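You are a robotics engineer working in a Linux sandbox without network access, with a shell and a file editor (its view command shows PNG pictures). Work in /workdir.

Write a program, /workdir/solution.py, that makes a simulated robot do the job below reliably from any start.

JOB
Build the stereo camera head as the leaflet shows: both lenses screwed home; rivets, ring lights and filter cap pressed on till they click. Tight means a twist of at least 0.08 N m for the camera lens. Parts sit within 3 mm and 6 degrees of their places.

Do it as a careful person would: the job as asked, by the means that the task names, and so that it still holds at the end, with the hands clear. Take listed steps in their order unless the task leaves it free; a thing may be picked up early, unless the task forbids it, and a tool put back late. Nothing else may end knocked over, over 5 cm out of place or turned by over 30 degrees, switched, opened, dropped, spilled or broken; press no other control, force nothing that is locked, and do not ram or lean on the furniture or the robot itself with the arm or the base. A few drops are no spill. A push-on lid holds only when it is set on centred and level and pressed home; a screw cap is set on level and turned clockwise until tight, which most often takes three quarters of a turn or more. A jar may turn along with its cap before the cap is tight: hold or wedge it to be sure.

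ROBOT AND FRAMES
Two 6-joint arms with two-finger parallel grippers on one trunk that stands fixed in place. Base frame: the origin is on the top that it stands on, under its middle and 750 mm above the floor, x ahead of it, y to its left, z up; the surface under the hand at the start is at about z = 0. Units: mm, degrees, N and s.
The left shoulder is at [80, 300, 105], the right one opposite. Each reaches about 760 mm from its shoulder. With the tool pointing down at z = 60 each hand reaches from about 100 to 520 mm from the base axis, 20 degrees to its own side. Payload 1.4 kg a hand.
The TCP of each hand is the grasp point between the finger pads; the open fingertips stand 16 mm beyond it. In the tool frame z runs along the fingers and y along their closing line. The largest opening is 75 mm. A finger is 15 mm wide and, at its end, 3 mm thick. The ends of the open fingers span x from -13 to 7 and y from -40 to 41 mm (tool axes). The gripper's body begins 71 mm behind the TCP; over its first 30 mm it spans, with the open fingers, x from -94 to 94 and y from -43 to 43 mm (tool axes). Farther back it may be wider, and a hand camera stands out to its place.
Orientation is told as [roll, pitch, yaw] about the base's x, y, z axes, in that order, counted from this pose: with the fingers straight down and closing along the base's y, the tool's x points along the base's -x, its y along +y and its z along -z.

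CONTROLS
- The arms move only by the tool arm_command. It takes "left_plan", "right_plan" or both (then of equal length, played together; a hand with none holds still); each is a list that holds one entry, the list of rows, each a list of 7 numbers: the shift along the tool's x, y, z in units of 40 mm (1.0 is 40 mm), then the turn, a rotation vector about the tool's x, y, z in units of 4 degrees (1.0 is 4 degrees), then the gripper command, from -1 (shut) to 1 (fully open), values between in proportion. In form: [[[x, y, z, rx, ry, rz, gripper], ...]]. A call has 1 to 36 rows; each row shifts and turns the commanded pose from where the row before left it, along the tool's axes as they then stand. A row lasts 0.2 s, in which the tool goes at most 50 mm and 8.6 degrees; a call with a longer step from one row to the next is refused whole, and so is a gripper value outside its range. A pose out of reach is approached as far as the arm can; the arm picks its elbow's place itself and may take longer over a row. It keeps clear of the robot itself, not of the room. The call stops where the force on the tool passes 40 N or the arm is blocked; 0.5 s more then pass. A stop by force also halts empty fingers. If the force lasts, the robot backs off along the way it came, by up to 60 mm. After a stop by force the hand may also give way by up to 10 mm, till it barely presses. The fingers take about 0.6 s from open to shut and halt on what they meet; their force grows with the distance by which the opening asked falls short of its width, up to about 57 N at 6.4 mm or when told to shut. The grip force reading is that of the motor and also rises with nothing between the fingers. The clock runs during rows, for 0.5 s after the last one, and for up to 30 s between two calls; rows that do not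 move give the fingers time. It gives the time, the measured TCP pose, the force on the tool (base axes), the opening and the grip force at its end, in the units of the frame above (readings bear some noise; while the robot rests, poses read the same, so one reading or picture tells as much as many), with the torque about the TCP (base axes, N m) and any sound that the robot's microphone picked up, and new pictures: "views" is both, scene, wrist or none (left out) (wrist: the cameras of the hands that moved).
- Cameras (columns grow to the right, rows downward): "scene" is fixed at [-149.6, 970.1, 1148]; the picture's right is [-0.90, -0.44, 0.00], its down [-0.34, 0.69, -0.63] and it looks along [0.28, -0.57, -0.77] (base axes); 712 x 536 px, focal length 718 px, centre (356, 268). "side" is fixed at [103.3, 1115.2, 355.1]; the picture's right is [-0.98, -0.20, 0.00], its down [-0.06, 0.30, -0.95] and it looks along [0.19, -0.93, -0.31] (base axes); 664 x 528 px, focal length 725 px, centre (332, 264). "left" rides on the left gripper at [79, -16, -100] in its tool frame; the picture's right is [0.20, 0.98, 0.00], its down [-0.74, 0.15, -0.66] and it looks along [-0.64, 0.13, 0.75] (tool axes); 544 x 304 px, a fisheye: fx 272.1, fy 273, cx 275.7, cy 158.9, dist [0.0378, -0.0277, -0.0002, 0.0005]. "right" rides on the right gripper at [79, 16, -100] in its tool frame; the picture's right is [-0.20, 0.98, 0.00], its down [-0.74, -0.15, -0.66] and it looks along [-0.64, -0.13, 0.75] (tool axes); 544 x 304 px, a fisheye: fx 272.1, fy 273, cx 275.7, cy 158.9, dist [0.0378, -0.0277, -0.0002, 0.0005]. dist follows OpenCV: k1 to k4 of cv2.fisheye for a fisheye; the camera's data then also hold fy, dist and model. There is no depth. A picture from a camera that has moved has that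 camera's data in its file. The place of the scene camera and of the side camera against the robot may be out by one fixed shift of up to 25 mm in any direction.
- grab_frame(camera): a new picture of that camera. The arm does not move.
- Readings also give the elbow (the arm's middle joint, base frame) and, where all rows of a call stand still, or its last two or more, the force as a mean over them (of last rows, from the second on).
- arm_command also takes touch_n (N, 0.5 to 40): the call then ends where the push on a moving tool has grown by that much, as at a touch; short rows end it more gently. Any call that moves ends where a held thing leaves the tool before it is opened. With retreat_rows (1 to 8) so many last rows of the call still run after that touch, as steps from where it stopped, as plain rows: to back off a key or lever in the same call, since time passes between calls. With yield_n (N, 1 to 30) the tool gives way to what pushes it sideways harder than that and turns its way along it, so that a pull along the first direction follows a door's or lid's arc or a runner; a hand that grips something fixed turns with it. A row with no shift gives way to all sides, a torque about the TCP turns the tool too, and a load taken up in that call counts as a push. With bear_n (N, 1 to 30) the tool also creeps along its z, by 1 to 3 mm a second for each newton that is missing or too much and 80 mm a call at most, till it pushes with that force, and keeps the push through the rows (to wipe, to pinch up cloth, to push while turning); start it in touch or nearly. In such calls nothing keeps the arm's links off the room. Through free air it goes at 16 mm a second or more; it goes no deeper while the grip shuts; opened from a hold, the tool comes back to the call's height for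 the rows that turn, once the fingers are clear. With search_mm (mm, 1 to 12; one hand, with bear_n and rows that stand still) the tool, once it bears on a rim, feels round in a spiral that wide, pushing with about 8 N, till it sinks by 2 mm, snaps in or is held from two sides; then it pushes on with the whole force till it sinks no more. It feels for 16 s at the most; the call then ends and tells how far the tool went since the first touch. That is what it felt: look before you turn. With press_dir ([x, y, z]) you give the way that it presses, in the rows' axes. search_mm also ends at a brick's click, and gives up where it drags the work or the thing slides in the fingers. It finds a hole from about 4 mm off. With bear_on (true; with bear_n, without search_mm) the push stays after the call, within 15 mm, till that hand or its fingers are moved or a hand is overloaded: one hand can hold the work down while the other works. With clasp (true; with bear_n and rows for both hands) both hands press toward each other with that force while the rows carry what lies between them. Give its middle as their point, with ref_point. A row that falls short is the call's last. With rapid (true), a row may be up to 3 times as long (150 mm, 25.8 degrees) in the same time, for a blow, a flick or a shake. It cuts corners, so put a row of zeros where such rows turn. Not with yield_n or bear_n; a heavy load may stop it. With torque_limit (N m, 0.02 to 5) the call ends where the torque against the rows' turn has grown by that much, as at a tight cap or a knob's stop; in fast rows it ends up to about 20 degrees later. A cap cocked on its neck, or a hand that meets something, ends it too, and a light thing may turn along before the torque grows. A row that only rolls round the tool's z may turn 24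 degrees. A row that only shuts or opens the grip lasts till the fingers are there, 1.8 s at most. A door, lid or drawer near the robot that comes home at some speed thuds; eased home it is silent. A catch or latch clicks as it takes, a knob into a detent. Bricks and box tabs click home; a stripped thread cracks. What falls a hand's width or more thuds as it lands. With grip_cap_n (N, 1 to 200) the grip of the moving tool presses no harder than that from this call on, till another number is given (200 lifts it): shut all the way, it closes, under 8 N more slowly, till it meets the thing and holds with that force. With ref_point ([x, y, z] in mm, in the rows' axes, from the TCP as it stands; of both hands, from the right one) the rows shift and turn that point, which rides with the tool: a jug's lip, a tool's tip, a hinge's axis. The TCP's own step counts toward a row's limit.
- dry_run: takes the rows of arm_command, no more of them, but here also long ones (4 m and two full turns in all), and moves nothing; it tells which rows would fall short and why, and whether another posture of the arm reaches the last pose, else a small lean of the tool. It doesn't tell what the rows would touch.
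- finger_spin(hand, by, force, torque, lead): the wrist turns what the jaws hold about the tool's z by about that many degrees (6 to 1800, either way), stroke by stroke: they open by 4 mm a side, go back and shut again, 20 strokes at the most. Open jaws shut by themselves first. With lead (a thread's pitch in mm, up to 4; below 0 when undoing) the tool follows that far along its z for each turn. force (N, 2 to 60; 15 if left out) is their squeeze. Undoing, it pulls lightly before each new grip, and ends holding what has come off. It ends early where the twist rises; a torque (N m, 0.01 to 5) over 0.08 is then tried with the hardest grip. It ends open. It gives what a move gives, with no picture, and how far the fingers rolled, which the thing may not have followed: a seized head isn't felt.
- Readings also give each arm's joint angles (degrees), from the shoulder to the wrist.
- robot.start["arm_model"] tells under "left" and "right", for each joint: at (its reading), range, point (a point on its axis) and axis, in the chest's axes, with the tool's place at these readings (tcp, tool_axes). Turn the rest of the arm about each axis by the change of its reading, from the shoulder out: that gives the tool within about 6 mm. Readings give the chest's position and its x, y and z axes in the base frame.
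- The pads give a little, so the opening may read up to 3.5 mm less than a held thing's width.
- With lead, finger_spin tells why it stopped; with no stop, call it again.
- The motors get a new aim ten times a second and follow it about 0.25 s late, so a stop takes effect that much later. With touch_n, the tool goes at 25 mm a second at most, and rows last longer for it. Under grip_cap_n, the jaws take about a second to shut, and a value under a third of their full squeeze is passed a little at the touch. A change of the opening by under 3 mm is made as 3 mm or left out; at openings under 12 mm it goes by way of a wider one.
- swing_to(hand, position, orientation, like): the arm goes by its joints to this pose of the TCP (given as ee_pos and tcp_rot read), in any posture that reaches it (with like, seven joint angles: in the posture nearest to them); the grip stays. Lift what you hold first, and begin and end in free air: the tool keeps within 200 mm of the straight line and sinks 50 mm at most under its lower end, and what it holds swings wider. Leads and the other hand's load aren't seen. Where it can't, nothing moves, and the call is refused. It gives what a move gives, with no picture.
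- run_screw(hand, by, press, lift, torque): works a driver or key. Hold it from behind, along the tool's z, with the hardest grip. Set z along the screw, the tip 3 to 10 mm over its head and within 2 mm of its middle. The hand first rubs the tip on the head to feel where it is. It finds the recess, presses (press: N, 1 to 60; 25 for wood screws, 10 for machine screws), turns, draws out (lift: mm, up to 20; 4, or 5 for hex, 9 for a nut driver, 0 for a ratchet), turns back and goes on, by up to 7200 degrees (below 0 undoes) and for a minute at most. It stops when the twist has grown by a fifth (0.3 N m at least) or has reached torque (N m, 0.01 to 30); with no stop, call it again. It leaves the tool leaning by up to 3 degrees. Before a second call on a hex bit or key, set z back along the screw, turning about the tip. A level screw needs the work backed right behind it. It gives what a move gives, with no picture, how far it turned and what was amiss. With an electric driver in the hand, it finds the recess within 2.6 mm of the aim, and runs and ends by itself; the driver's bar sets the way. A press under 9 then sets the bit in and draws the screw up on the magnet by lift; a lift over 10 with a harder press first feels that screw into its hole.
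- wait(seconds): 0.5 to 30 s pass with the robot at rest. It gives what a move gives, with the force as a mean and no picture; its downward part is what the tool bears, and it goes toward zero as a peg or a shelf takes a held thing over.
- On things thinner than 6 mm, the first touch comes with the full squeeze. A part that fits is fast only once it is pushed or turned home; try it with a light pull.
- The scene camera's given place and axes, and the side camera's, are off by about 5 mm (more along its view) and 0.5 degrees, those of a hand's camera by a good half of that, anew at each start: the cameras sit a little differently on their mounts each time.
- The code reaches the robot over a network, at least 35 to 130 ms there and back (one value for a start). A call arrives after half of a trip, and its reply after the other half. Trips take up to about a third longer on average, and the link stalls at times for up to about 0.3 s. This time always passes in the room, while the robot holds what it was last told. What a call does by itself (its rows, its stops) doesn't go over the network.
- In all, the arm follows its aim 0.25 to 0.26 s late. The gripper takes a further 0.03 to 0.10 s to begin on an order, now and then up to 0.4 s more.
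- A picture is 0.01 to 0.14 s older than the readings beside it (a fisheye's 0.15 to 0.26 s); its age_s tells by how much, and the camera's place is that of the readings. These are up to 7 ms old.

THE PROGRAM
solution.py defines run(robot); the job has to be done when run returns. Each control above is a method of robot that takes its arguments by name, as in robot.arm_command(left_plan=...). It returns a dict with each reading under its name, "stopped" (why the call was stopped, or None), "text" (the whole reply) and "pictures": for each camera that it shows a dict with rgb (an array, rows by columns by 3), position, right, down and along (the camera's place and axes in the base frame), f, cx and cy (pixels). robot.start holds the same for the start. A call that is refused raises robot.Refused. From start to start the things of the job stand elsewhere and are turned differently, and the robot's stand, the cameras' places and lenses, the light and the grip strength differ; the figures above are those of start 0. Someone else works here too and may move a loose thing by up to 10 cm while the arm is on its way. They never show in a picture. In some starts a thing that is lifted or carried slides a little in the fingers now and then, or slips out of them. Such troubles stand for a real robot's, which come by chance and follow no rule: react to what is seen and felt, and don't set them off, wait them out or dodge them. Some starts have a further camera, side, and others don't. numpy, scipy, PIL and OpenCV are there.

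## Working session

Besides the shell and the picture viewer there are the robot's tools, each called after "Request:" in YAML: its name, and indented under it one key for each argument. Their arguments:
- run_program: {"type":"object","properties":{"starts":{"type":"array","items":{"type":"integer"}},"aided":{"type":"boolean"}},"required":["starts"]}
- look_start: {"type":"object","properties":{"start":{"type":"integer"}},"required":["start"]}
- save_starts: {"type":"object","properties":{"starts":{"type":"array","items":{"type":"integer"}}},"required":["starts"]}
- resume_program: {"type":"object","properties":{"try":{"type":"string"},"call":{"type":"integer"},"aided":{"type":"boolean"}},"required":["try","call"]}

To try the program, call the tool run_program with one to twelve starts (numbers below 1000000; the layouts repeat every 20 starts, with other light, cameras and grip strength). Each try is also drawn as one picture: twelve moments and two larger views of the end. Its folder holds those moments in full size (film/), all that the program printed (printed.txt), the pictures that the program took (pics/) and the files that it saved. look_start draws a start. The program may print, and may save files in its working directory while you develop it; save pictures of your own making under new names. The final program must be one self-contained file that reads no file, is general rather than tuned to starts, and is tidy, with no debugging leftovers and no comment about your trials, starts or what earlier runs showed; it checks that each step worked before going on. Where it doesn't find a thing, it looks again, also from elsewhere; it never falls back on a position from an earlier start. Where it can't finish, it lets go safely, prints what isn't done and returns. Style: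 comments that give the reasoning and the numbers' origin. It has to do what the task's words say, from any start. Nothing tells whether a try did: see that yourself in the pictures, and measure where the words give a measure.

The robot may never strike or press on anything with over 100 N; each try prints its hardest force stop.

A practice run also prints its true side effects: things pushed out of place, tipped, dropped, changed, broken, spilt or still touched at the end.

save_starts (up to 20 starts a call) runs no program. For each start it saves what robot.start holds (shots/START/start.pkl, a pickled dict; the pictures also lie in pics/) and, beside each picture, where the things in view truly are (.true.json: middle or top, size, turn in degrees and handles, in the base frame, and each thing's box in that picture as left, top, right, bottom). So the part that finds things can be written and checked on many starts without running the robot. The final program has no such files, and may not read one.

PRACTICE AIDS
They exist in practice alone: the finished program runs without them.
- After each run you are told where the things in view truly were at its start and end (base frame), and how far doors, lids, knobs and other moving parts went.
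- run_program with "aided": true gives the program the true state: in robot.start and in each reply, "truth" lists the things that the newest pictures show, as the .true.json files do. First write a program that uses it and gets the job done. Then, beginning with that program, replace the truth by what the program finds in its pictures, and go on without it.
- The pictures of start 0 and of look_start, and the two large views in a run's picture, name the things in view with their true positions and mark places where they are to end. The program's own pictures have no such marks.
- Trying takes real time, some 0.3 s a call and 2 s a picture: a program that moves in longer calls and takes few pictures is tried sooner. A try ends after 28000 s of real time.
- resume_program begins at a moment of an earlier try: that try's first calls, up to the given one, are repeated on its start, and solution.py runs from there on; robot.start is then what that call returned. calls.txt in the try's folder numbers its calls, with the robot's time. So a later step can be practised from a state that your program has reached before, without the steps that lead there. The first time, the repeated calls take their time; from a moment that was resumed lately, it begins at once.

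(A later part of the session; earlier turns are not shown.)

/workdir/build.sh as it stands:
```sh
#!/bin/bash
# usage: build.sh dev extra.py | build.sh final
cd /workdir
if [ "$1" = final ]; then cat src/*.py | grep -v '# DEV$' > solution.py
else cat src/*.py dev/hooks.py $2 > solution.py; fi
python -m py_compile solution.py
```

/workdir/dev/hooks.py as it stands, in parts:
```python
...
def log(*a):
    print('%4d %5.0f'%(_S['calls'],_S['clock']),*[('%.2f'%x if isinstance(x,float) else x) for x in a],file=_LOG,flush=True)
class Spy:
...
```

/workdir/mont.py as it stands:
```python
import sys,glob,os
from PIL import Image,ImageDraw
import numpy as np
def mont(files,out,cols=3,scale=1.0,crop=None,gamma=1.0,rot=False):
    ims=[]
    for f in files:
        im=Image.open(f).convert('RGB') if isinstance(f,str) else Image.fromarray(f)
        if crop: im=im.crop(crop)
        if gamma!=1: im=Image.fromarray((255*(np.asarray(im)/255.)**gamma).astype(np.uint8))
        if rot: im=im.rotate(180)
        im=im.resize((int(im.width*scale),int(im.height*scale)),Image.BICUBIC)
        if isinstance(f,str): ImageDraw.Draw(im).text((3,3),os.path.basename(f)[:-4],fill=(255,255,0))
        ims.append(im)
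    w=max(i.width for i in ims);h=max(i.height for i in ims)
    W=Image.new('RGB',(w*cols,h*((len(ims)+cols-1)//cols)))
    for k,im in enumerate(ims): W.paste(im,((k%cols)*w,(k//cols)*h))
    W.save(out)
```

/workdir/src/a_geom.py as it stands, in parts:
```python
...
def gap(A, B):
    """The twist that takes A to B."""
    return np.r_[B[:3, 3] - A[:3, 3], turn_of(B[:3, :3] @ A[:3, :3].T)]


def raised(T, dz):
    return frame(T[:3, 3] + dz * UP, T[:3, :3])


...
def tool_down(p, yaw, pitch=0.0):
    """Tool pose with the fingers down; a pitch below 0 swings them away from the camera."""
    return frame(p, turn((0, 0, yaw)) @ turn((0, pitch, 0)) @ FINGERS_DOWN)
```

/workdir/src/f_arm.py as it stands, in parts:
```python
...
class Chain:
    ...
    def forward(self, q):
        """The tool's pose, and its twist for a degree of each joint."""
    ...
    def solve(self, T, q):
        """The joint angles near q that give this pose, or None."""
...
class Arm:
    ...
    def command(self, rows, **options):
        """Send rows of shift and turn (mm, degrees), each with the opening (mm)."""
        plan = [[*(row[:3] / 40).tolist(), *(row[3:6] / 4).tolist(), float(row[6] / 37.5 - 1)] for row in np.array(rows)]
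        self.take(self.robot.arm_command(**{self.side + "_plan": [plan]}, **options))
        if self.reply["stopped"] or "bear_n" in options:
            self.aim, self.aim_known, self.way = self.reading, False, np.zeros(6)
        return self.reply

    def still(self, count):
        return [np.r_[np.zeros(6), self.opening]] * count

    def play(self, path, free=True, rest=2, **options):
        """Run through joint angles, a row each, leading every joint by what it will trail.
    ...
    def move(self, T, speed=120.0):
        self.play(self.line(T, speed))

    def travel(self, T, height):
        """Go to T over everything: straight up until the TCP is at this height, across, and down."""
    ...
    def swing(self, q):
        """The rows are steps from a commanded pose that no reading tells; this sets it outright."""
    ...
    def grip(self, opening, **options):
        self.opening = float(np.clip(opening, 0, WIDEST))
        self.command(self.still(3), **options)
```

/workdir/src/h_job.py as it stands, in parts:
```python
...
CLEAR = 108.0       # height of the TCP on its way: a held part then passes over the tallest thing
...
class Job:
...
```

View /workdir/tmp/a.png

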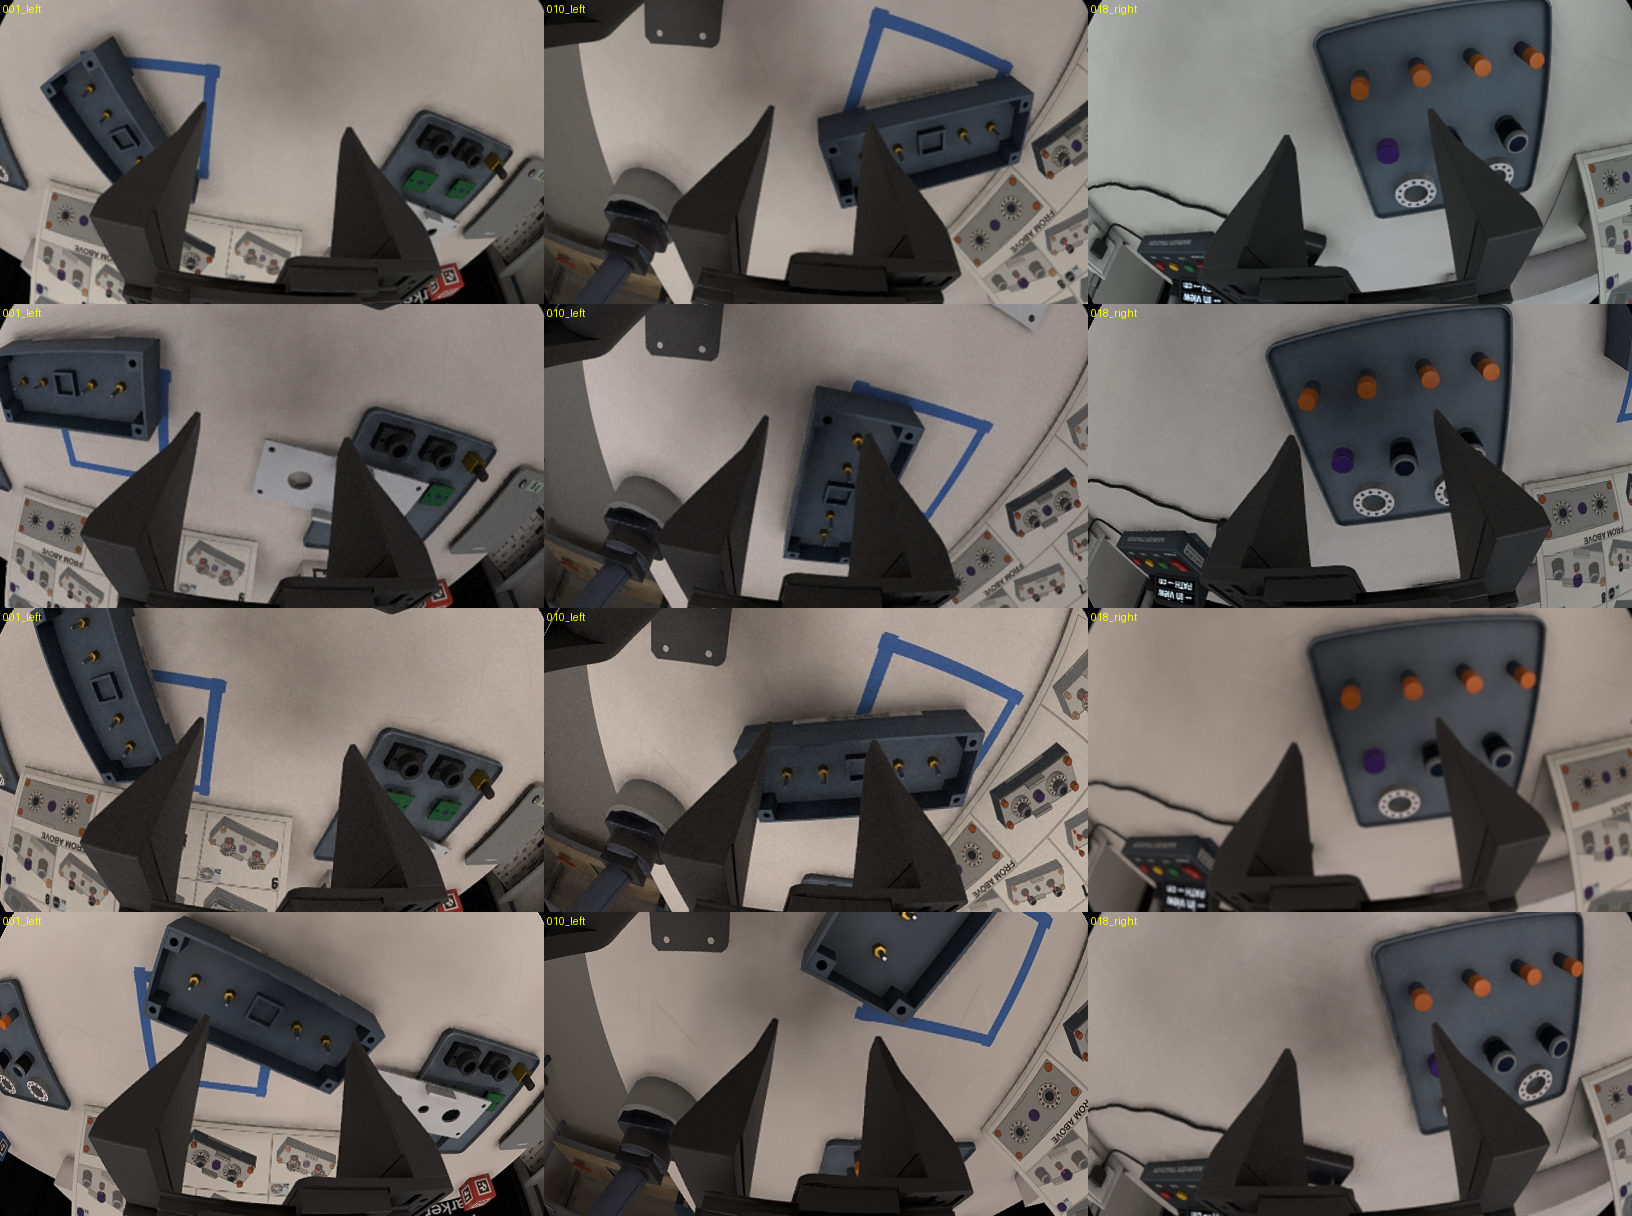

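```bash
cd /workdir; cat > dev/d1.py <<'E'
exec(open('/workdir/dev/common.py').read())
def white(rgb):
    p=rgb[20:250:4,30:-30:4].reshape(-1,3).astype(float); g=p.mean(1); lo,hi=np.percentile(g,[75,95]); return p[(g>=lo)&(g<=hi)].mean(0)
for run in ('010_start4','010_start13','010_start10'):
    W=[];F=[]
    for f in sorted(glob.glob(f'runs/{run}/pics/*_left.png')):
        im=np.asarray(Image.open(f).convert('RGB')); W.append(white(im)); F.append(im[280:296,260:360].reshape(-1,3).mean(0))
    W=np.array(W);F=np.array(F); print(run,len(W)); print(W.mean(1)[::3].round()); print(F.mean(1)[::3].round()); print((W/W.mean(1,keepdims=True)).mean(0),(W/W.mean(1,keepdims=True)).std(0))
for s in range(0,20):
    print(s,*[white(np.asarray(Image.open(f'shots/{s}/pics/000_{h}.png').convert('RGB'))).round() for h in ('left','right')],end=' | ')
E
python dev/d1.py
```

```text
010_start4 42
[147. 162. 153. 157. 144. 139. 159. 147. 150. 153. 145. 157. 139. 152.]
[38. 32. 31. 43. 35. 28. 30. 31. 31. 27. 29. 58. 33. 33.]
[1.06 0.99 0.95] [0. 0. 0.]
010_start13 60
[168. 154. 182. 184. 136. 161. 151. 156. 164. 169. 167. 170. 163. 153. 176. 166. 167. 160. 171. 163.]
[40. 26. 18. 23. 34. 26. 26. 33. 29. 24. 26. 37. 24. 27. 37. 22. 22. 24. 17. 17.]
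[1.04 1.   0.96] [0. 0. 0.]
010_start10 67
[166. 159. 179. 167. 133. 175. 177. 151. 166. 163. 155. 169. 167. 171. 164. 159. 163. 151. 149. 162. 161. 161. 145.]
[54. 32. 23. 23. 35. 23. 23. 33. 27. 28. 27. 32. 39. 23. 22. 36. 28. 26. 26. 27. 19. 19. 17.]
[1.03 0.99 0.98] [0. 0. 0.]
0 [147. 140. 134.] [168. 170. 168.] | 1 [190. 180. 169.] [153. 142. 134.] | 2 [162. 155. 147.] [160. 154. 148.] | 3 [184. 178. 173.] [139. 139. 141.] | 4 [155. 146. 139.] [155. 144. 135.] | 5 [162. 154. 147.] [155. 150. 146.] | 6 [166. 154. 144.] [155. 153. 148.] | 7 [161. 154. 149.] [140. 137. 135.] | 8 [166. 158. 149.] [151. 142. 134.] | 9 [163. 160. 152.] [169. 155. 143.] | 10 [170. 164. 163.] [160. 155. 148.] | 11 [161. 155. 152.] [143. 131. 125.] | 12 [182. 169. 159.] [131. 120. 113.] | 13 [172. 168. 163.] [181. 166. 157.] | 14 [159. 147. 139.] [158. 147. 141.] | 15 [172. 164. 151.] [148. 141. 135.] | 16 [159. 151. 143.] [166. 152. 145.] | 17 [180. 185. 186.] [191. 179. 171.] | 18 [163. 152. 145.] [147. 139. 132.] | 19 [180. 166. 154.] [157. 144. 135.] | 
```

```bash
cd /workdir; cat > dev/d2.py <<'E'
exec(open('/workdir/dev/common.py').read())
def white(rgb):
    p=rgb[20:250:4,30:-30:4].reshape(-1,3).astype(float); g=p.mean(1); lo,hi=np.percentile(g,[75,95]); return p[(g>=lo)&(g<=hi)].mean(0)
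M=np.asarray(Image.open('tmp/a.png').convert('RGB')).astype(float)
P=dict(slate=[(100,130),(95,95),(905,135),(1000,110),(1400,30),(1390,115),(1400,350),(1350,430),(45,395),(110,400),(840,460),(845,520),(90,660),(130,710),(810,790),(1390,650),(1380,725),(215,1010),(300,1040),(870,930),(1450,950),(1440,1040),(440,115),(420,420)],
 tape=[(180,68),(210,140),(865,60),(950,400),(205,682),(960,672),(1030,985)],
 green=[(412,185),(468,190),(428,500),(390,808),(452,806),(492,1100)],
 black=[(425,135),(460,145),(380,430),(430,445),(395,758),(440,768),(462,1060),(1400,447),(1505,122),(1500,738),(1497,1045)],
 glass=[(1518,140),(1404,465),(1500,758),(1503,1062),(1555,1048)],
 brass=[(493,161),(474,464),(482,783),(520,1075),(88,91),(786,775),(193,982),(880,952)],
 plate=[(275,460),(320,470),(400,490),(410,1090),(470,1110),(420,218)],
 orange=[(1360,88),(1421,77),(1482,66),(1308,400),(1430,377),(1351,697),(1472,682),(1423,1000),(1527,975)],
 purple=[(1387,152),(1342,461),(1374,761),(1434,1065)],
 ring=[(1415,181),(1374,491),(1396,793),(1536,1072)],
 finger=[(150,220),(380,230),(150,520),(380,560),(1260,230),(1490,230),(1270,830),(720,1140)],
 table=[(330,60),(250,180),(1200,80),(300,350),(700,450),(1180,700),(760,980),(1300,1030)])
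for k,ps in P.items():
    out=[]
    for x,y in ps:
        t=M[y//304*304:y//304*304+304,x//544*544:x//544*544+544]; w=white(t); c=np.log((M[y-1:y+2,x-1:x+2].reshape(-1,3).mean(0)+6)/(w+6))
        out.append([c.mean(),c[0]-c[1],c[2]-c[1]])
    out=np.array(out); print(k,'med',np.median(out,0),'min',out.min(0),'max',out.max(0))
E
python dev/d2.py
```

```text
slate med [-0.88 -0.14  0.15] min [-1.34 -0.2  -0.11] max [-0.57 -0.02  0.19]
tape med [-0.62 -0.42  0.48] min [-0.69 -0.47 -0.  ] max [0.01 0.01 0.51]
green med [-1.24 -0.77 -0.39] min [-1.28 -0.94 -0.44] max [-1.09  0.    0.04]
black med [-2.38 -0.06  0.11] min [-2.72 -0.15  0.02] max [-1.76 -0.02  0.21]
glass med [-1.65 -0.21  0.43] min [-1.87 -0.24  0.17] max [-1.   -0.07  0.48]
brass med [-1.38  0.14 -0.64] min [-1.7   0.1  -1.19] max [-1.18  0.19 -0.28]
plate med [-0.02 -0.04  0.04] min [-0.23 -0.05  0.04] max [ 0.   -0.03  0.04]
orange med [-0.69  0.56 -0.55] min [-1.04  0.52 -0.88] max [-0.47  0.63 -0.45]
purple med [-1.19  0.43  1.  ] min [-1.19  0.4   0.94] max [-1.06  0.44  1.02]
ring med [-0.1  -0.02  0.05] min [-0.13 -0.02  0.02] max [ 0.08 -0.01  0.07]
finger med [-1.52 -0.01  0.  ] min [-1.73 -0.03 -0.  ] max [-1.33  0.01  0.03]
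table med [-0.14  0.01 -0.  ] min [-0.33  0.   -0.02] max [0.03 0.02 0.  ]
```

```bash
cd /workdir; for s in 13 4; do grep -v blur runs/010_start$s/log.txt | cut -c1-170 | head -48; done
```

```text
   3     3 mount 0.81 [ 1.22  1.31 -0.49  0.14  0.29 -0.09]
   6     6 mount 0.77 [-0.68 -2.2   0.3  -0.13  0.38  0.08]
   8     8 errors [-0.42  0.47 -0.83  1.46  0.84 -1.31 -1.79  0.14  0.01  0.07  0.01  0.05 -0.03]
  10    12 errors [-0.52  0.25 -0.44  1.69  0.89 -0.97 -0.99  0.55  0.34 -0.76  0.25  0.03  0.01]
  12    18 errors [-0.21 -0.54  0.41  1.73  1.07 -1.98 -0.46 -1.02 -0.75  0.3   0.18  0.07 -0.25]
  20    32 at grasp [-0.75  0.69  0.   -0.3  -0.06 -0.27]
  21    34 gripped 2.90 51.60
  23    35 in hand [ 1.36  0.   -0.03  0.29 -0.07  0.25] [-1.3, 0.73, -9.46]
  29    44 housing [ 0.85  8.02  0.3  -0.83  0.17 -0.58]
  29    44 STATE housing
  36    57 at grasp [-0.93 -0.22  0.4  -0.12 -0.03  0.18]
  37    58 gripped 42.90 51.50
  39    60 in hand [-0.63  0.17 -0.38 -0.82 -2.47  0.54]
  43    70 hover [-0.8  -0.37] [-0.74 -0.56  1.04  0.36 -0.   -0.29]
  47    78 hover [ 0.36 -0.04] [ 0.54 -0.55  2.08 -0.08 -0.24  0.03]
  49    80 dipped [-0.11  1.21  0.04 -0.06 -0.16  0.08] [ 0.43  0.45 -3.16  1.34  0.09  0.33] [-0.52, 0.14, 0.4]
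  51    82 lowered [ 0.1   0.17  8.86 -0.48 -0.14  0.39] [-0.74, -2.12, 8.02] None
  54    85 PLACED sensor board [ 0.07  0.55  0.53 -0.05  0.09  0.47]
  60    95 at grasp [-0.69  0.83 -0.51 -0.08  0.2  -0.12]
  61    96 gripped 42.90 51.60
  63    98 in hand [ 0.56  0.05 -1.21  0.35 -2.88  0.23]
  69   112 hover [-0.77 -1.3 ] [-0.63 -1.52  1.67  0.4  -0.38 -0.11]
  71   115 hover [-0.3   0.08] [-0.13 -0.17  1.42  0.28  0.05  0.11]
  73   116 dipped [-0.17  0.95 -0.12  0.21 -0.18 -0.07] [-0.32  0.93 -2.89  1.71  0.56  0.23] [-0.66, 0.72, -0.15]
  75   119 lowered [ 0.04  0.88  8.39 -0.05 -0.6   0.29] [-0.78, -1.9, 5.29] None
  78   122 PLACED sensor board [-0.08  0.15  0.4  -0.01  0.15 -0.2 ]
  78   122 STATE board
  85   135 at grasp [1.17 1.35 0.68 0.21 0.24 0.07]
  86   136 gripped 40.30 51.80
  88   138 in hand [1.46 0.67 0.56 0.34 0.31 0.08]
  93   150 hover [0.05 0.29] [ 0.19 -0.13  2.31 -0.24  0.02  0.06]
  95   152 dipped [ 0.21  0.14 -0.08  0.08  0.25  0.1 ] [ 0.2  -0.18  2.4  -0.02 -0.21 -0.  ] [0.59, 1.47, 5.45]
  97   154 lowered [-0.26  2.63  4.94  0.41 -0.38 -0.02] [0.32, 1.21, 4.76] None
 100   157 PLACED lens mount [ 0.  0. -0.  0.  0.  0.]
 106   167 at grasp [ 0.56  1.16  0.85 -0.28  0.14  0.32]
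 107   169 gripped 41.00 52.00
 109   170 in hand [ 1.54  0.08  0.24 -0.33  0.09  0.8 ]
 114   182 hover [-0.77 -1.22] [-0.58 -1.5   2.05 -0.17 -0.19 -0.21]
 117   187 hover [-0.32  0.06] [-0.05 -0.34  2.23 -0.24  0.    0.22]
 119   189 dipped [ 0.05  1.02 -0.24  0.1   0.09  0.23] [-0.33  0.04 -1.92  0.47  0.39  0.41] [-0.66, 0.26, -0.24]
 121   192 lowered [-0.41  0.23  2.02  0.39  0.21  0.35] [0.26, -1.26, 7.51] None
 124   195 PLACED lens mount [-0.5   0.62  0.54  0.05 -0.08 -0.3 ]
 124   195 STATE mount
 131   209 at grasp [ 0.01  0.67 -0.84  0.04 -0.13 -0.37]
 132   210 gripped 19.20 52.20
 134   212 in hand [-0.07  0.43 -2.18  0.08  0.01  0.89]
 141   230 hover [-0.8  -0.71] [-0.58 -1.14  2.14  0.14  0.03 -0.46]
 145   239 hover [ 0.33 -0.08] [ 0.64 -0.68  2.38  0.19  0.05 -0.39]
   3     4 mount 0.83 [ 5.16  2.86  1.6  -0.03  0.14 -0.01]
   6     7 mount 0.77 [ 3.5   1.53 -5.57 -0.15  0.5   0.11]
   8     9 errors [ 0.21 -2.92  1.16 -3.26 -1.97  0.64  2.54 -0.26  0.01 -0.1  -0.03 -0.11  0.01]
  10    13 errors [ 0.37 -2.34  0.53 -4.03 -2.34  0.7   1.84 -1.63 -1.2   0.19 -0.4  -0.15  0.01]
  12    20 errors [ 0.19 -2.13  0.22 -4.24 -2.16  0.09  2.01 -0.9   1.05  0.21  0.2  -0.26 -0.16]
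  18    28 at grasp [-0.04 -0.27 -0.91 -0.13  0.03 -0.04]
  19    29 gripped 2.80 50.40
  21    30 in hand [-0.06  0.06 -1.81  0.18 -0.14  0.33] [-1.06, 0.23, -9.61]
  27    40 housing [-0.8  10.09  0.21 -0.5   0.31 -0.62]
  27    40 STATE housing
  35    56 at grasp [-2.52 -5.66  0.71  0.58 -0.32  1.04]
  36    58 gripped 42.80 50.30
  38    59 in hand [-5.27 -3.04  0.64 -0.32  0.48  1.05]
  44    74 hover [-0.44  0.25] [-0.33 -0.06  1.83 -0.55  0.12 -0.39]
  48    82 hover [0.4  0.05] [ 0.56 -0.34  1.53 -0.11 -0.29 -0.38]
  50    84 dipped [-0.03  0.94  0.38 -0.32 -0.25  0.09] [-0.36  1.12 -4.33  0.27  0.38 -0.31] [-0.19, -0.28, 0.2]
  52    86 lowered [-0.26  0.53  3.14 -0.16  0.57 -0.03] [0.04, -0.97, 6.36] None
  55    89 PLACED sensor board [ 0.36  0.41  0.41  0.28 -0.03  0.65]
  63   104 at grasp [ 1.31  1.05  0.51  0.34  0.22 -0.14]
  64   106 gripped 43.00 50.20
  66   108 in hand [ 0.31  0.26 -0.14  0.56  0.31 -0.29]
  72   122 hover [-0.3   0.14] [-0.03 -0.24  2.71 -0.08  0.16 -0.3 ]
  74   124 dipped [ 0.18  1.38  0.13 -0.33  0.38  0.46] [-0.35  0.49 -5.13  1.16  0.67 -0.14] [0.08, 0.35, 0.57]
  76   126 lowered [-0.35 -0.52  6.73 -0.31 -0.54  0.14] [0.22, -1.21, 5.7] None
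  79   129 PLACED sensor board [ 0.29  0.8   0.47 -0.01 -0.    0.01]
  79   129 STATE board
  87   144 at grasp [-1.99  1.17  9.59  0.54  0.65 -0.04]
  88   146 gripped 0.00 38.70
  90   148 in hand [ 1.    0.38  9.51  0.63  0.15 -0.41]
  96   162 hover [-1.52 -0.54] [-1.42 -0.83  1.17  0.    0.11 -0.18]
  99   167 hover [ 0.08 -0.08] [ 0.19 -0.41  1.25  0.11  0.2  -0.1 ]
 101   169 dipped [ 0.1   1.    0.23 -0.24  0.2   0.24] [ 0.03  0.87 -3.88  1.09  0.32  0.12] [0.26, 0.1, 0.65]
 103   171 lowered [-1.03  3.94 -4.42  0.52 -0.7   0.63] [0.42, -0.5, 0.12] None
 106   179 PLACED lens mount [ 0.  0. -0.  0.  0.  0.]
 111   188   !! arm_command stopped in row 3 (left hand): the force on the tool passed its limit at 45 N (the readings are from after the stop); the commanded pose is now
 111   188 Traceback (most recent call last):
  File "solution.py", line 1105, in run
    job.install(L,t,flat(x,0,z),entry,0.45,easy(job,L,t))
    ~~~~~~~~~~~^^^^^^^^^^^^^^^^^^^^^^^^^^^^^^^^^^^^^^^^^^
  File "solution.py", line 1018, in install
    self.pick(arm, part, grasp)
    ~~~~~~~~~^^^^^^^^^^^^^^^^^^
  File "solution.py", line 962, in pick
    arm.settle(thing.pose @ grasp, (0, 0, 12), 0.8, 3)
    ~~~~~~~~~~^^^^^^^^^^^^^^^^^^^^^^^^^^^^^^^^^^^^^^^^
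  File "solution.py", line 882, in settle
    self.play(self.line(self.place(q + back)) + [q + back * (1 - k / 6) ** 2 for k in range(7)])
    ~~~~~~~~~^^^^^^^^^^^^^^^^^^^^^^^^^^^^^^^^^^^^^^^^^^^^^^^^^^^^^^^^^^^^^^^^^^^^^^^^^^^^^^^^^^^
```

```bash
cd /workdir; python - <<'E'
from mont import mont
mont([f'runs/010_start13/o/{n:04d}.jpg' for n in (49,51,54,93,95,97,100,119,121)],'tmp/a.png',3,1.15,crop=(270,0,790,400))
E
sed -n '/^  8[0-9] /,/^ 10[1-9] /p' runs/010_start13/log.txt | cut -c1-120 | tail -22
```

```text
  90   144    sensor board blur 0.6 share 0.71 n 94 [ 0.17  0.31  0.52  0.08 -0.24  0.11]
  93   150    housing blur 1.4 share 0.65 n 543 [-0.58 -0.45  0.28 -0.04  0.07 -0.1 ]
  93   150    lens mount blur 2.5 share 0.20 n 95 [-0.16  2.25 -0.56 -0.26  1.    1.23]
  93   150    sensor board blur 0.5 share 0.75 n 31 [ 0.05  0.14 -0.05 -0.01 -0.02 -0.05]
  93   150    sensor board blur 0.5 share 0.69 n 94 [ 0.06  0.1   0.25  0.02 -0.15  0.03]
  93   150 hover [0.05 0.29] [ 0.19 -0.13  2.31 -0.24  0.02  0.06]
  95   152    housing blur 1.7 share 0.63 n 539 [-0.42 -0.16 -0.22 -0.02  0.07 -0.04]
  95   152    lens mount blur 2.8 share 0.23 n 99 [-0.39  2.07 -1.31  0.13  2.91  1.45]
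  95   152    sensor board blur 0.5 share 0.74 n 31 [ 0.04  0.14 -0.03  0.01 -0.02 -0.03]
  95   152    sensor board blur 0.5 share 0.72 n 94 [ 0.    0.11  0.13  0.03 -0.15  0.1 ]
  95   152 dipped [ 0.21  0.14 -0.08  0.08  0.25  0.1 ] [ 0.2  -0.18  2.4  -0.02 -0.21 -0.  ] [0.59, 1.47, 5.45]
  97   154    housing blur 2.3 share 0.63 n 522 [-0.33 -0.36 -0.19 -0.21  0.16  0.13]
  97   154    lens mount blur 3.1 share 0.35 n 97 [-0.26  2.27 -0.72 -9.37  0.62  0.62]
  97   154    sensor board blur 0.6 share 0.75 n 27 [ 0.02  0.26 -0.02 -0.01 -0.02 -0.07]
  97   154    sensor board blur 0.5 share 0.70 n 94 [ 0.02  0.2   0.05 -0.06 -0.02  0.08]
  97   154 lowered [-0.26  2.63  4.94  0.41 -0.38 -0.02] [0.32, 1.21, 4.76] None
 100   157    housing blur 1.4 share 0.65 n 563 [-0.03  0.81  1.07  0.13 -0.    0.05]
 100   157    sensor board blur 0.5 share 0.46 n 34 [-0.03  0.09 -0.04 -0.03 -0.03  0.  ]
 100   157    lens mount blur 1.8 share 0.31 n 97 [-0.89  0.55 -0.42 -0.36 -0.15  0.07]
 100   157    sensor board blur 0.4 share 0.72 n 94 [ 0.03  0.11  0.18  0.05 -0.01  0.01]
 100   157 PLACED lens mount [ 0.  0. -0.  0.  0.  0.]
 102   163    lens mount blur 2.2 share 0.72 n 110 [-0.48  0.66 -0.31  0.26  0.1  -0.31]
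```

View /workdir/tmp/a.png

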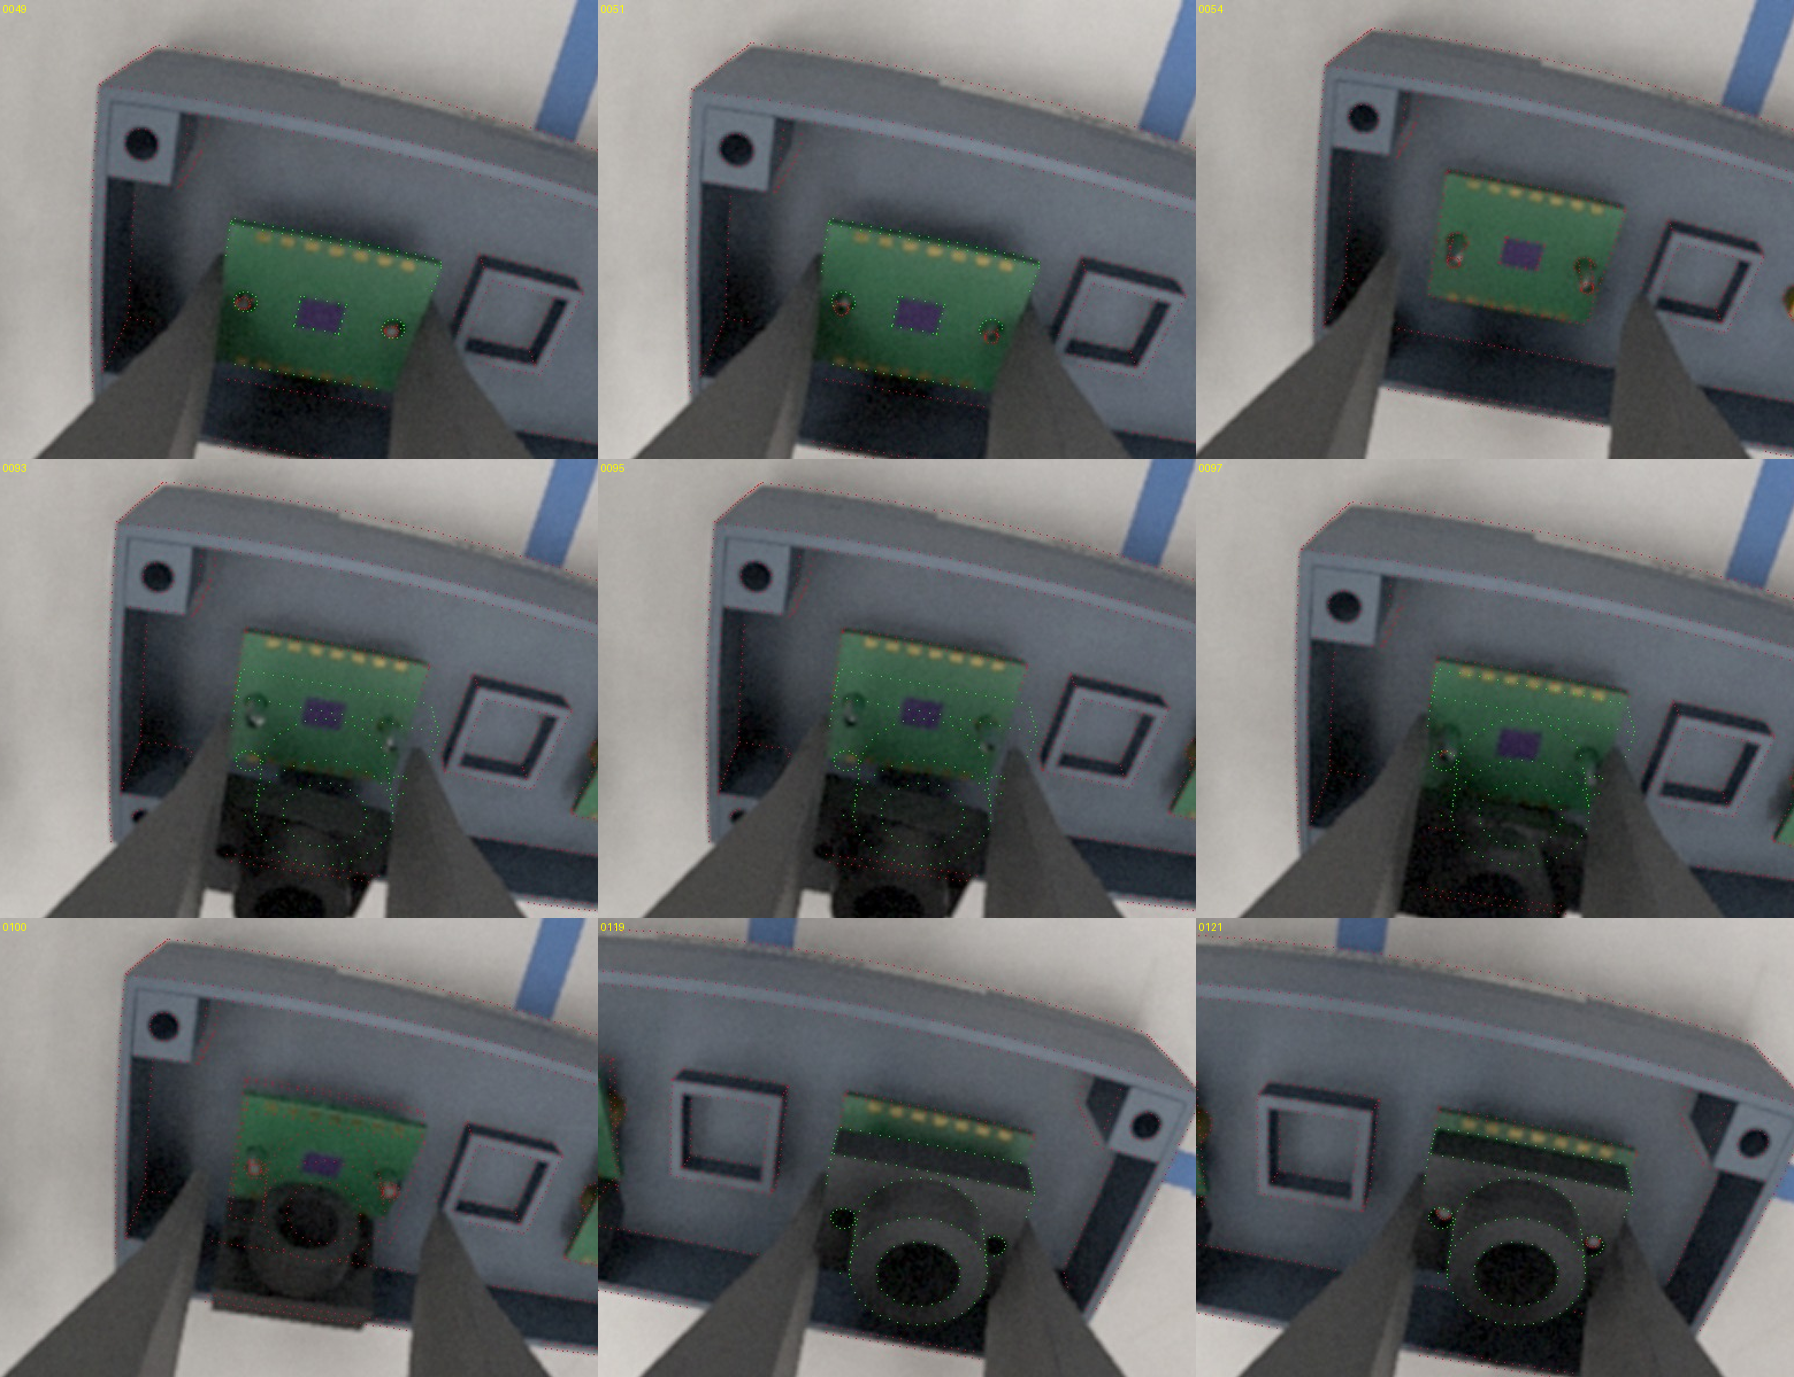

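```bash
cd /workdir; cat > dev/x2.py <<'E'
def run(robot):
    robot=Spy(robot); job=Job(robot); L=job.left; D=[]
    def rec(tag):
        r=L.reply; qa=L.chain.solve(L.aim,L.q); D.append((tag,qa,L.q.copy(),r['left_contact_force'],r['left_ft_torque'],r.get('left_mean force'),L.chain.forward(L.q)[1]))
    try:
        L.move(tool_down((300,L.base[1],125),0)); L.swing(L.q); L.grip(0)
        for p,yaw in (((190,60),-65),((200,-10),20)):
            L.travel(tool_down((*p,45),yaw),CLEAR); L.swing(L.q); rec('free')
            L.command([np.r_[0,0,5,0,0,0,0]]*8+L.still(2),touch_n=3); log(L.reply['text'])
            L.swing(L.q); q0=L.q.copy(); J=L.chain.forward(q0)[1]; K=np.array([80,80,80,10,10,10.])
            for F in ((0,0,-5),(0,0,-10),(0,0,-20),(3,0,-20),(-3,0,-20),(0,3,-20),(0,-3,-20),(0,0,-30),(0,0,-15),(0,0,-5),(0,0,0)):
                tau=np.degrees(J[:3]).T@np.array(F)/1000; dq=np.degrees(tau/K)
                qa=L.chain.solve(L.aim,L.q); L.stick[:]=0; L.sag[:]=0
                L.play([qa+(q0+dq-qa)*k/5 for k in range(1,6)],free=False,rest=3); rec(F)
                log(F,'dq',dq,'moved',L.q-q0,gap(L.chain.forward(q0)[0],L.reading),L.reply['left_contact_force'],L.reply['left_mean force'],L.reply['left_ft_torque'])
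            L.move(raised(L.pose,40))
    except Exception: log(traceback.format_exc())
    pickle.dump(D,open('D.pkl','wb'))
E
./build.sh dev dev/x2.py
```

```text
(no output)
```

Request:
run_program:
  starts: [4]
  aided: true

```text
start 4: the program ran to its end; ended at 75 s after 35 calls; force stops 0; side effects: none; picture: runs/011_start4/film.png
truly, at the start (base frame, mm): camera housing middle [261.0, 246.0, 21.0], turned 173.0 degrees; dot projector middle [235.0, 589.0, 25.0], turned -87.0 degrees; face plate middle [390.0, 528.0, 28.0], turned -87.0 degrees; sensor board middle [298.0, 569.0, 18.0], turned -87.0 degrees; lens mount middle [238.0, 525.0, 17.0], turned -87.0 degrees; sensor board middle [302.0, 479.0, 18.0], turned -87.0 degrees; lens mount middle [241.0, 460.0, 17.0], turned -87.0 degrees; push rivet middle [261.0, -116.0, 21.0], turned -90.0 degrees; push rivet middle [261.0, -166.0, 21.0], turned -90.0 degrees; push rivet middle [262.0, -216.0, 21.0], turned -90.0 degrees; push rivet middle [262.0, -266.0, 21.0], turned -90.0 degrees; camera lens middle [343.0, -131.0, 22.0], turned -90.0 degrees; camera lens middle [343.0, -197.0, 22.0], turned -90.0 degrees; ring light middle [409.0, -142.0, 10.0], turned -90.0 degrees; ring light middle [410.0, -238.0, 10.0], turned -90.0 degrees; filter cap middle [344.0, -259.0, 12.0], turned -90.0 degrees
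truly, at the end (base frame, mm): camera housing middle [261.0, 246.0, 21.0], turned 173.0 degrees; dot projector middle [235.0, 589.0, 25.0], turned -87.0 degrees; face plate middle [390.0, 528.0, 28.0], turned -87.0 degrees; sensor board middle [298.0, 569.0, 18.0], turned -87.0 degrees; lens mount middle [238.0, 525.0, 17.0], turned -87.0 degrees; sensor board middle [302.0, 479.0, 18.0], turned -87.0 degrees; lens mount middle [241.0, 460.0, 17.0], turned -87.0 degrees; push rivet middle [261.0, -116.0, 21.0], turned -90.0 degrees; push rivet middle [261.0, -166.0, 21.0], turned -90.0 degrees; push rivet middle [262.0, -216.0, 21.0], turned -90.0 degrees; push rivet middle [262.0, -266.0, 21.0], turned -90.0 degrees; camera lens middle [343.0, -131.0, 22.0], turned -90.0 degrees; camera lens middle [343.0, -197.0, 22.0], turned -90.0 degrees; ring light middle [409.0, -142.0, 10.0], turned -90.0 degrees; ring light middle [410.0, -238.0, 10.0], turned -90.0 degrees; filter cap middle [344.0, -259.0, 12.0], turned -90.0 degrees
```

```bash
cd /workdir; cut -c1-260 runs/011_start4/log.txt | grep -v '^right\|chest'
```

```text
   6    13   !! arm_command stopped in row 8 (left hand): the force on the tool changed by as much as was asked; the commanded pose now lies on the row's line, as far along as the tool got stopped in row 8 (left hand): the force on the tool changed by as much 
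   6    13 clock: 12.8
left_ee_pos: [188.6, 61.3, 19.2]
left_tcp_rot: [0.1, 0.1, -65.9]
left_contact_force: [-0.1, -0.6, 1.1]
left_ft_torque: [0.01, -0.03, -0.02]
left_grip_width: 0.0
left_gripper_force: 36.9
left_joint angles: [62.3, 14.1, 0.0, 113.4, 52.5, 90.1, -3.5]
left_elbow: [99.1, 224.9, 360.8]
left joints allow a turn about the tool's z of: [120.0, -130.0]
stopped in row 8 (left hand): the force on the tool changed by as much as was asked; the commanded pose now lies on the row's line, as far along as the tool got
   8    16 (0, 0, -5) dq [ 0.    0.9   0.67 -1.27 -0.09  0.  ] moved [-0.06  0.07  0.07 -0.34 -0.01  0.04] [ 0.6  -0.7  -0.8  -0.18 -0.08  0.1 ] [0.6, 0.8, 4.1] [-0.04, 0.22, 4.18] [0.0, 0.02, 0.02]
   9    18 (0, 0, -10) dq [ 0.    1.8   1.34 -2.54 -0.17  0.  ] moved [ 0.06  0.03  0.12 -0.35 -0.01  0.06] [ 0.   -0.8  -0.8  -0.18 -0.08  0.  ] [0.5, 0.3, 8.9] [-0.05, 0.05, 10.01] [0.03, 0.03, -0.03]
  10    20 (0, 0, -20) dq [ 0.    3.6   2.67 -5.08 -0.34  0.01] moved [-0.02  0.17  0.04 -0.31 -0.01  0.08] [ 0.4  -0.7  -1.1  -0.09 -0.04  0.1 ] [0.1, 1.4, 18.5] [-0.4, 0.98, 19.16] [0.02, -0.01, 0.02]
  11    22 (3, 0, -20) dq [-0.51  3.51  2.33 -7.    2.19 -0.68] moved [-0.08  0.17  0.05 -0.53  0.18  0.12] [ 1.5  -1.1  -1.3  -0.19 -0.31  0.2 ] [-3.3, 2.0, 18.8] [-2.96, 1.25, 19.12] [0.03, 0.04, 0.02]
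  12    25 (-3, 0, -20) dq [ 0.51  3.68  3.01 -3.17 -2.88  0.7 ] moved [ 0.12  0.15  0.04 -0.09 -0.09  0.02] [-0.8  -0.3  -0.9   0.05  0.13 -0.1 ] [2.6, 0.9, 19.3] [2.61, 1.09, 18.99] [0.05, -0.07, -0.04]
  13    27 (0, 3, -20) dq [-0.28  3.76  3.32 -1.42  0.98 -0.3 ] moved [-0.11  0.22 -0.   -0.25  0.5  -0.01] [ 2.1   0.3  -1.1   0.2  -0.46  0.1 ] [0.5, -1.4, 16.9] [-0.27, -0.63, 18.5] [-0.04, -0.01, -0.02]
  14    29 (0, -3, -20) dq [ 0.28  3.44  2.02 -8.74 -1.67  0.32] moved [ 0.25  0.19 -0.01 -0.36 -0.41  0.25] [-1.7  -2.3  -1.1  -0.35  0.28  0.  ] [0.0, 3.6, 19.0] [-0.68, 3.95, 19.66] [0.1, 0.03, 0.04]
  15    31 (0, 0, -30) dq [ 0.    5.4   4.01 -7.63 -0.52  0.01] moved [-0.01  0.46  0.21 -0.55 -0.09  0.09] [-0.1  -0.5  -3.1   0.05  0.13  0.1 ] [-1.2, 1.9, 27.8] [-0.57, 2.17, 28.38] [0.04, 0.03, -0.01]
  16    33 (0, 0, -15) dq [ 0.    2.7   2.   -3.81 -0.26  0.01] moved [-0.11 -0.03  0.26 -0.52 -0.12 -0.01] [ 0.5  -0.5  -1.1  -0.31 -0.03  0.1 ] [-0.5, -0.2, 14.3] [-0.51, 0.51, 14.69] [0.07, -0.05, 0.02]
  17    36 (0, 0, -5) dq [ 0.    0.9   0.67 -1.27 -0.09  0.  ] moved [-0.15 -0.09  0.25 -0.46 -0.12 -0.05] [ 0.6  -0.3  -0.8  -0.31 -0.03  0.1 ] [0.0, 0.5, 3.2] [-0.12, 0.32, 3.51] [0.01, -0.01, 0.02]
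  18    38 (0, 0, 0) dq [0. 0. 0. 0. 0. 0.] moved [-0.21 -0.12  0.25 -0.42 -0.12 -0.01] [ 0.8  -0.1  -0.6  -0.31 -0.03  0.2 ] [-0.1, 1.5, -0.1] [-0.33, 0.5, -0.3] [0.02, 0.0, -0.01]
  22    48 clock: 48.3
left_ee_pos: [200.6, -12.6, 16.6]
left_tcp_rot: [-1.1, -0.2, 19.7]
left_contact_force: [-0.1, -0.3, 0.4]
left_mean force: [0.07, -0.3, 0.74]
left_ft_torque: [0.06, 0.0, 0.05]
left_grip_width: 0.0
left_gripper_force: 37.0
left_joint angles: [58.5, 20.1, 0.0, 106.0, 52.7, 89.9, 78.3]
left_elbow: [118.2, 205.0, 352.9]
left joints allow a turn about the tool's z of: [210.0, -30.0]
  24    51 (0, 0, -5) dq [ 0.    1.15  0.82 -0.11  1.25 -0.03] moved [-0.04  0.07  0.7  -0.1   0.65 -0.04] [-0.2   4.4  -3.7   0.92 -0.2   0.  ] [0.1, -0.3, 3.5] [-0.74, 0.89, 3.21] [0.01, -0.01, 0.02]
  25    53 (0, 0, -10) dq [ 0.    2.29  1.64 -0.23  2.5  -0.05] moved [-0.06  0.17  0.64 -0.07  0.87 -0.06] [ 0.5   4.7  -4.1   1.08 -0.36  0.01] [-0.5, 0.5, 8.7] [-0.62, 0.35, 7.66] [0.03, -0.08, 0.01]
  26    56 (0, 0, -20) dq [ 0.    4.59  3.28 -0.46  4.99 -0.11] moved [ 0.07  0.18  0.69 -0.12  1.28 -0.04] [ 0.8   5.1  -4.7   1.31 -0.7  -0.09] [-0.3, 1.5, 17.9] [-0.93, 1.67, 18.35] [-0.02, -0.08, 0.01]
  27    58 (3, 0, -20) dq [-0.67  4.49  2.91 -2.61  7.44  0.15] moved [-0.02  0.21  0.61 -0.26  1.24  0.07] [ 1.7   4.3  -4.5   1.12 -0.76  0.11] [-3.2, 2.6, 18.4] [-2.95, 2.54, 18.35] [-0.03, 0.01, 0.0]
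  28    60 (-3, 0, -20) dq [ 0.67  4.68  3.66  1.7   2.55 -0.36] moved [ 0.19  0.25  0.59  0.23  1.24 -0.11] [-0.5   5.6  -4.6   1.56 -0.51 -0.29] [1.4, 0.5, 18.1] [2.3, 0.91, 17.84] [0.02, -0.11, -0.03]
  29    62 (0, 3, -20) dq [-0.3   4.75  3.9   3.07  6.47 -0.82] moved [-0.14  0.3   0.58  0.33  1.48 -0.24] [ 1.6   7.3  -5.    1.82 -0.63 -0.08] [0.0, -0.9, 18.8] [-0.51, -0.47, 17.79] [-0.07, -0.1, 0.01]
  30    64 (0, -3, -20) dq [ 0.3   4.42  2.67 -3.98  3.52  0.61] moved [0.19 0.31 0.46 0.07 0.89 0.08] [-0.6   3.8  -4.2   1.18 -0.32 -0.09] [-3.3, 5.1, 17.6] [-1.66, 5.12, 17.61] [0.04, -0.13, 0.01]
  31    67 (0, 0, -30) dq [ 0.    6.88  4.93 -0.69  7.49 -0.16] moved [ 0.13  0.64  0.96 -0.08  1.54 -0.06] [-0.2   7.5  -8.4   2.1  -0.53 -0.18] [-0.2, 2.2, 26.6] [-0.16, 1.48, 26.49] [-0.02, -0.12, -0.01]
  32    69 (0, 0, -15) dq [ 0.    3.44  2.46 -0.34  3.75 -0.08] moved [-0.09  0.22  0.61 -0.02  0.99 -0.1 ] [ 0.9   5.1  -4.4   1.21 -0.42  0.01] [-0.1, 1.4, 13.4] [-0.58, 1.04, 13.57] [-0.01, -0.09, -0.03]
  33    71 (0, 0, -5) dq [ 0.    1.15  0.82 -0.11  1.25 -0.03] moved [-0.01  0.15  0.6   0.06  0.57 -0.01] [-0.6   4.3  -3.6   0.98 -0.07  0.  ] [-0.2, 1.1, 4.1] [-0.55, 1.01, 3.4] [-0.02, -0.04, -0.03]
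  34    73 (0, 0, 0) dq [0. 0. 0. 0. 0. 0.] moved [-0.02  0.19  0.51  0.06  0.26 -0.02] [-1.1   3.5  -3.3   0.79  0.18  0.  ] [0.3, -0.5, -0.1] [-0.41, 0.48, -0.34] [0.03, -0.02, 0.0]
```

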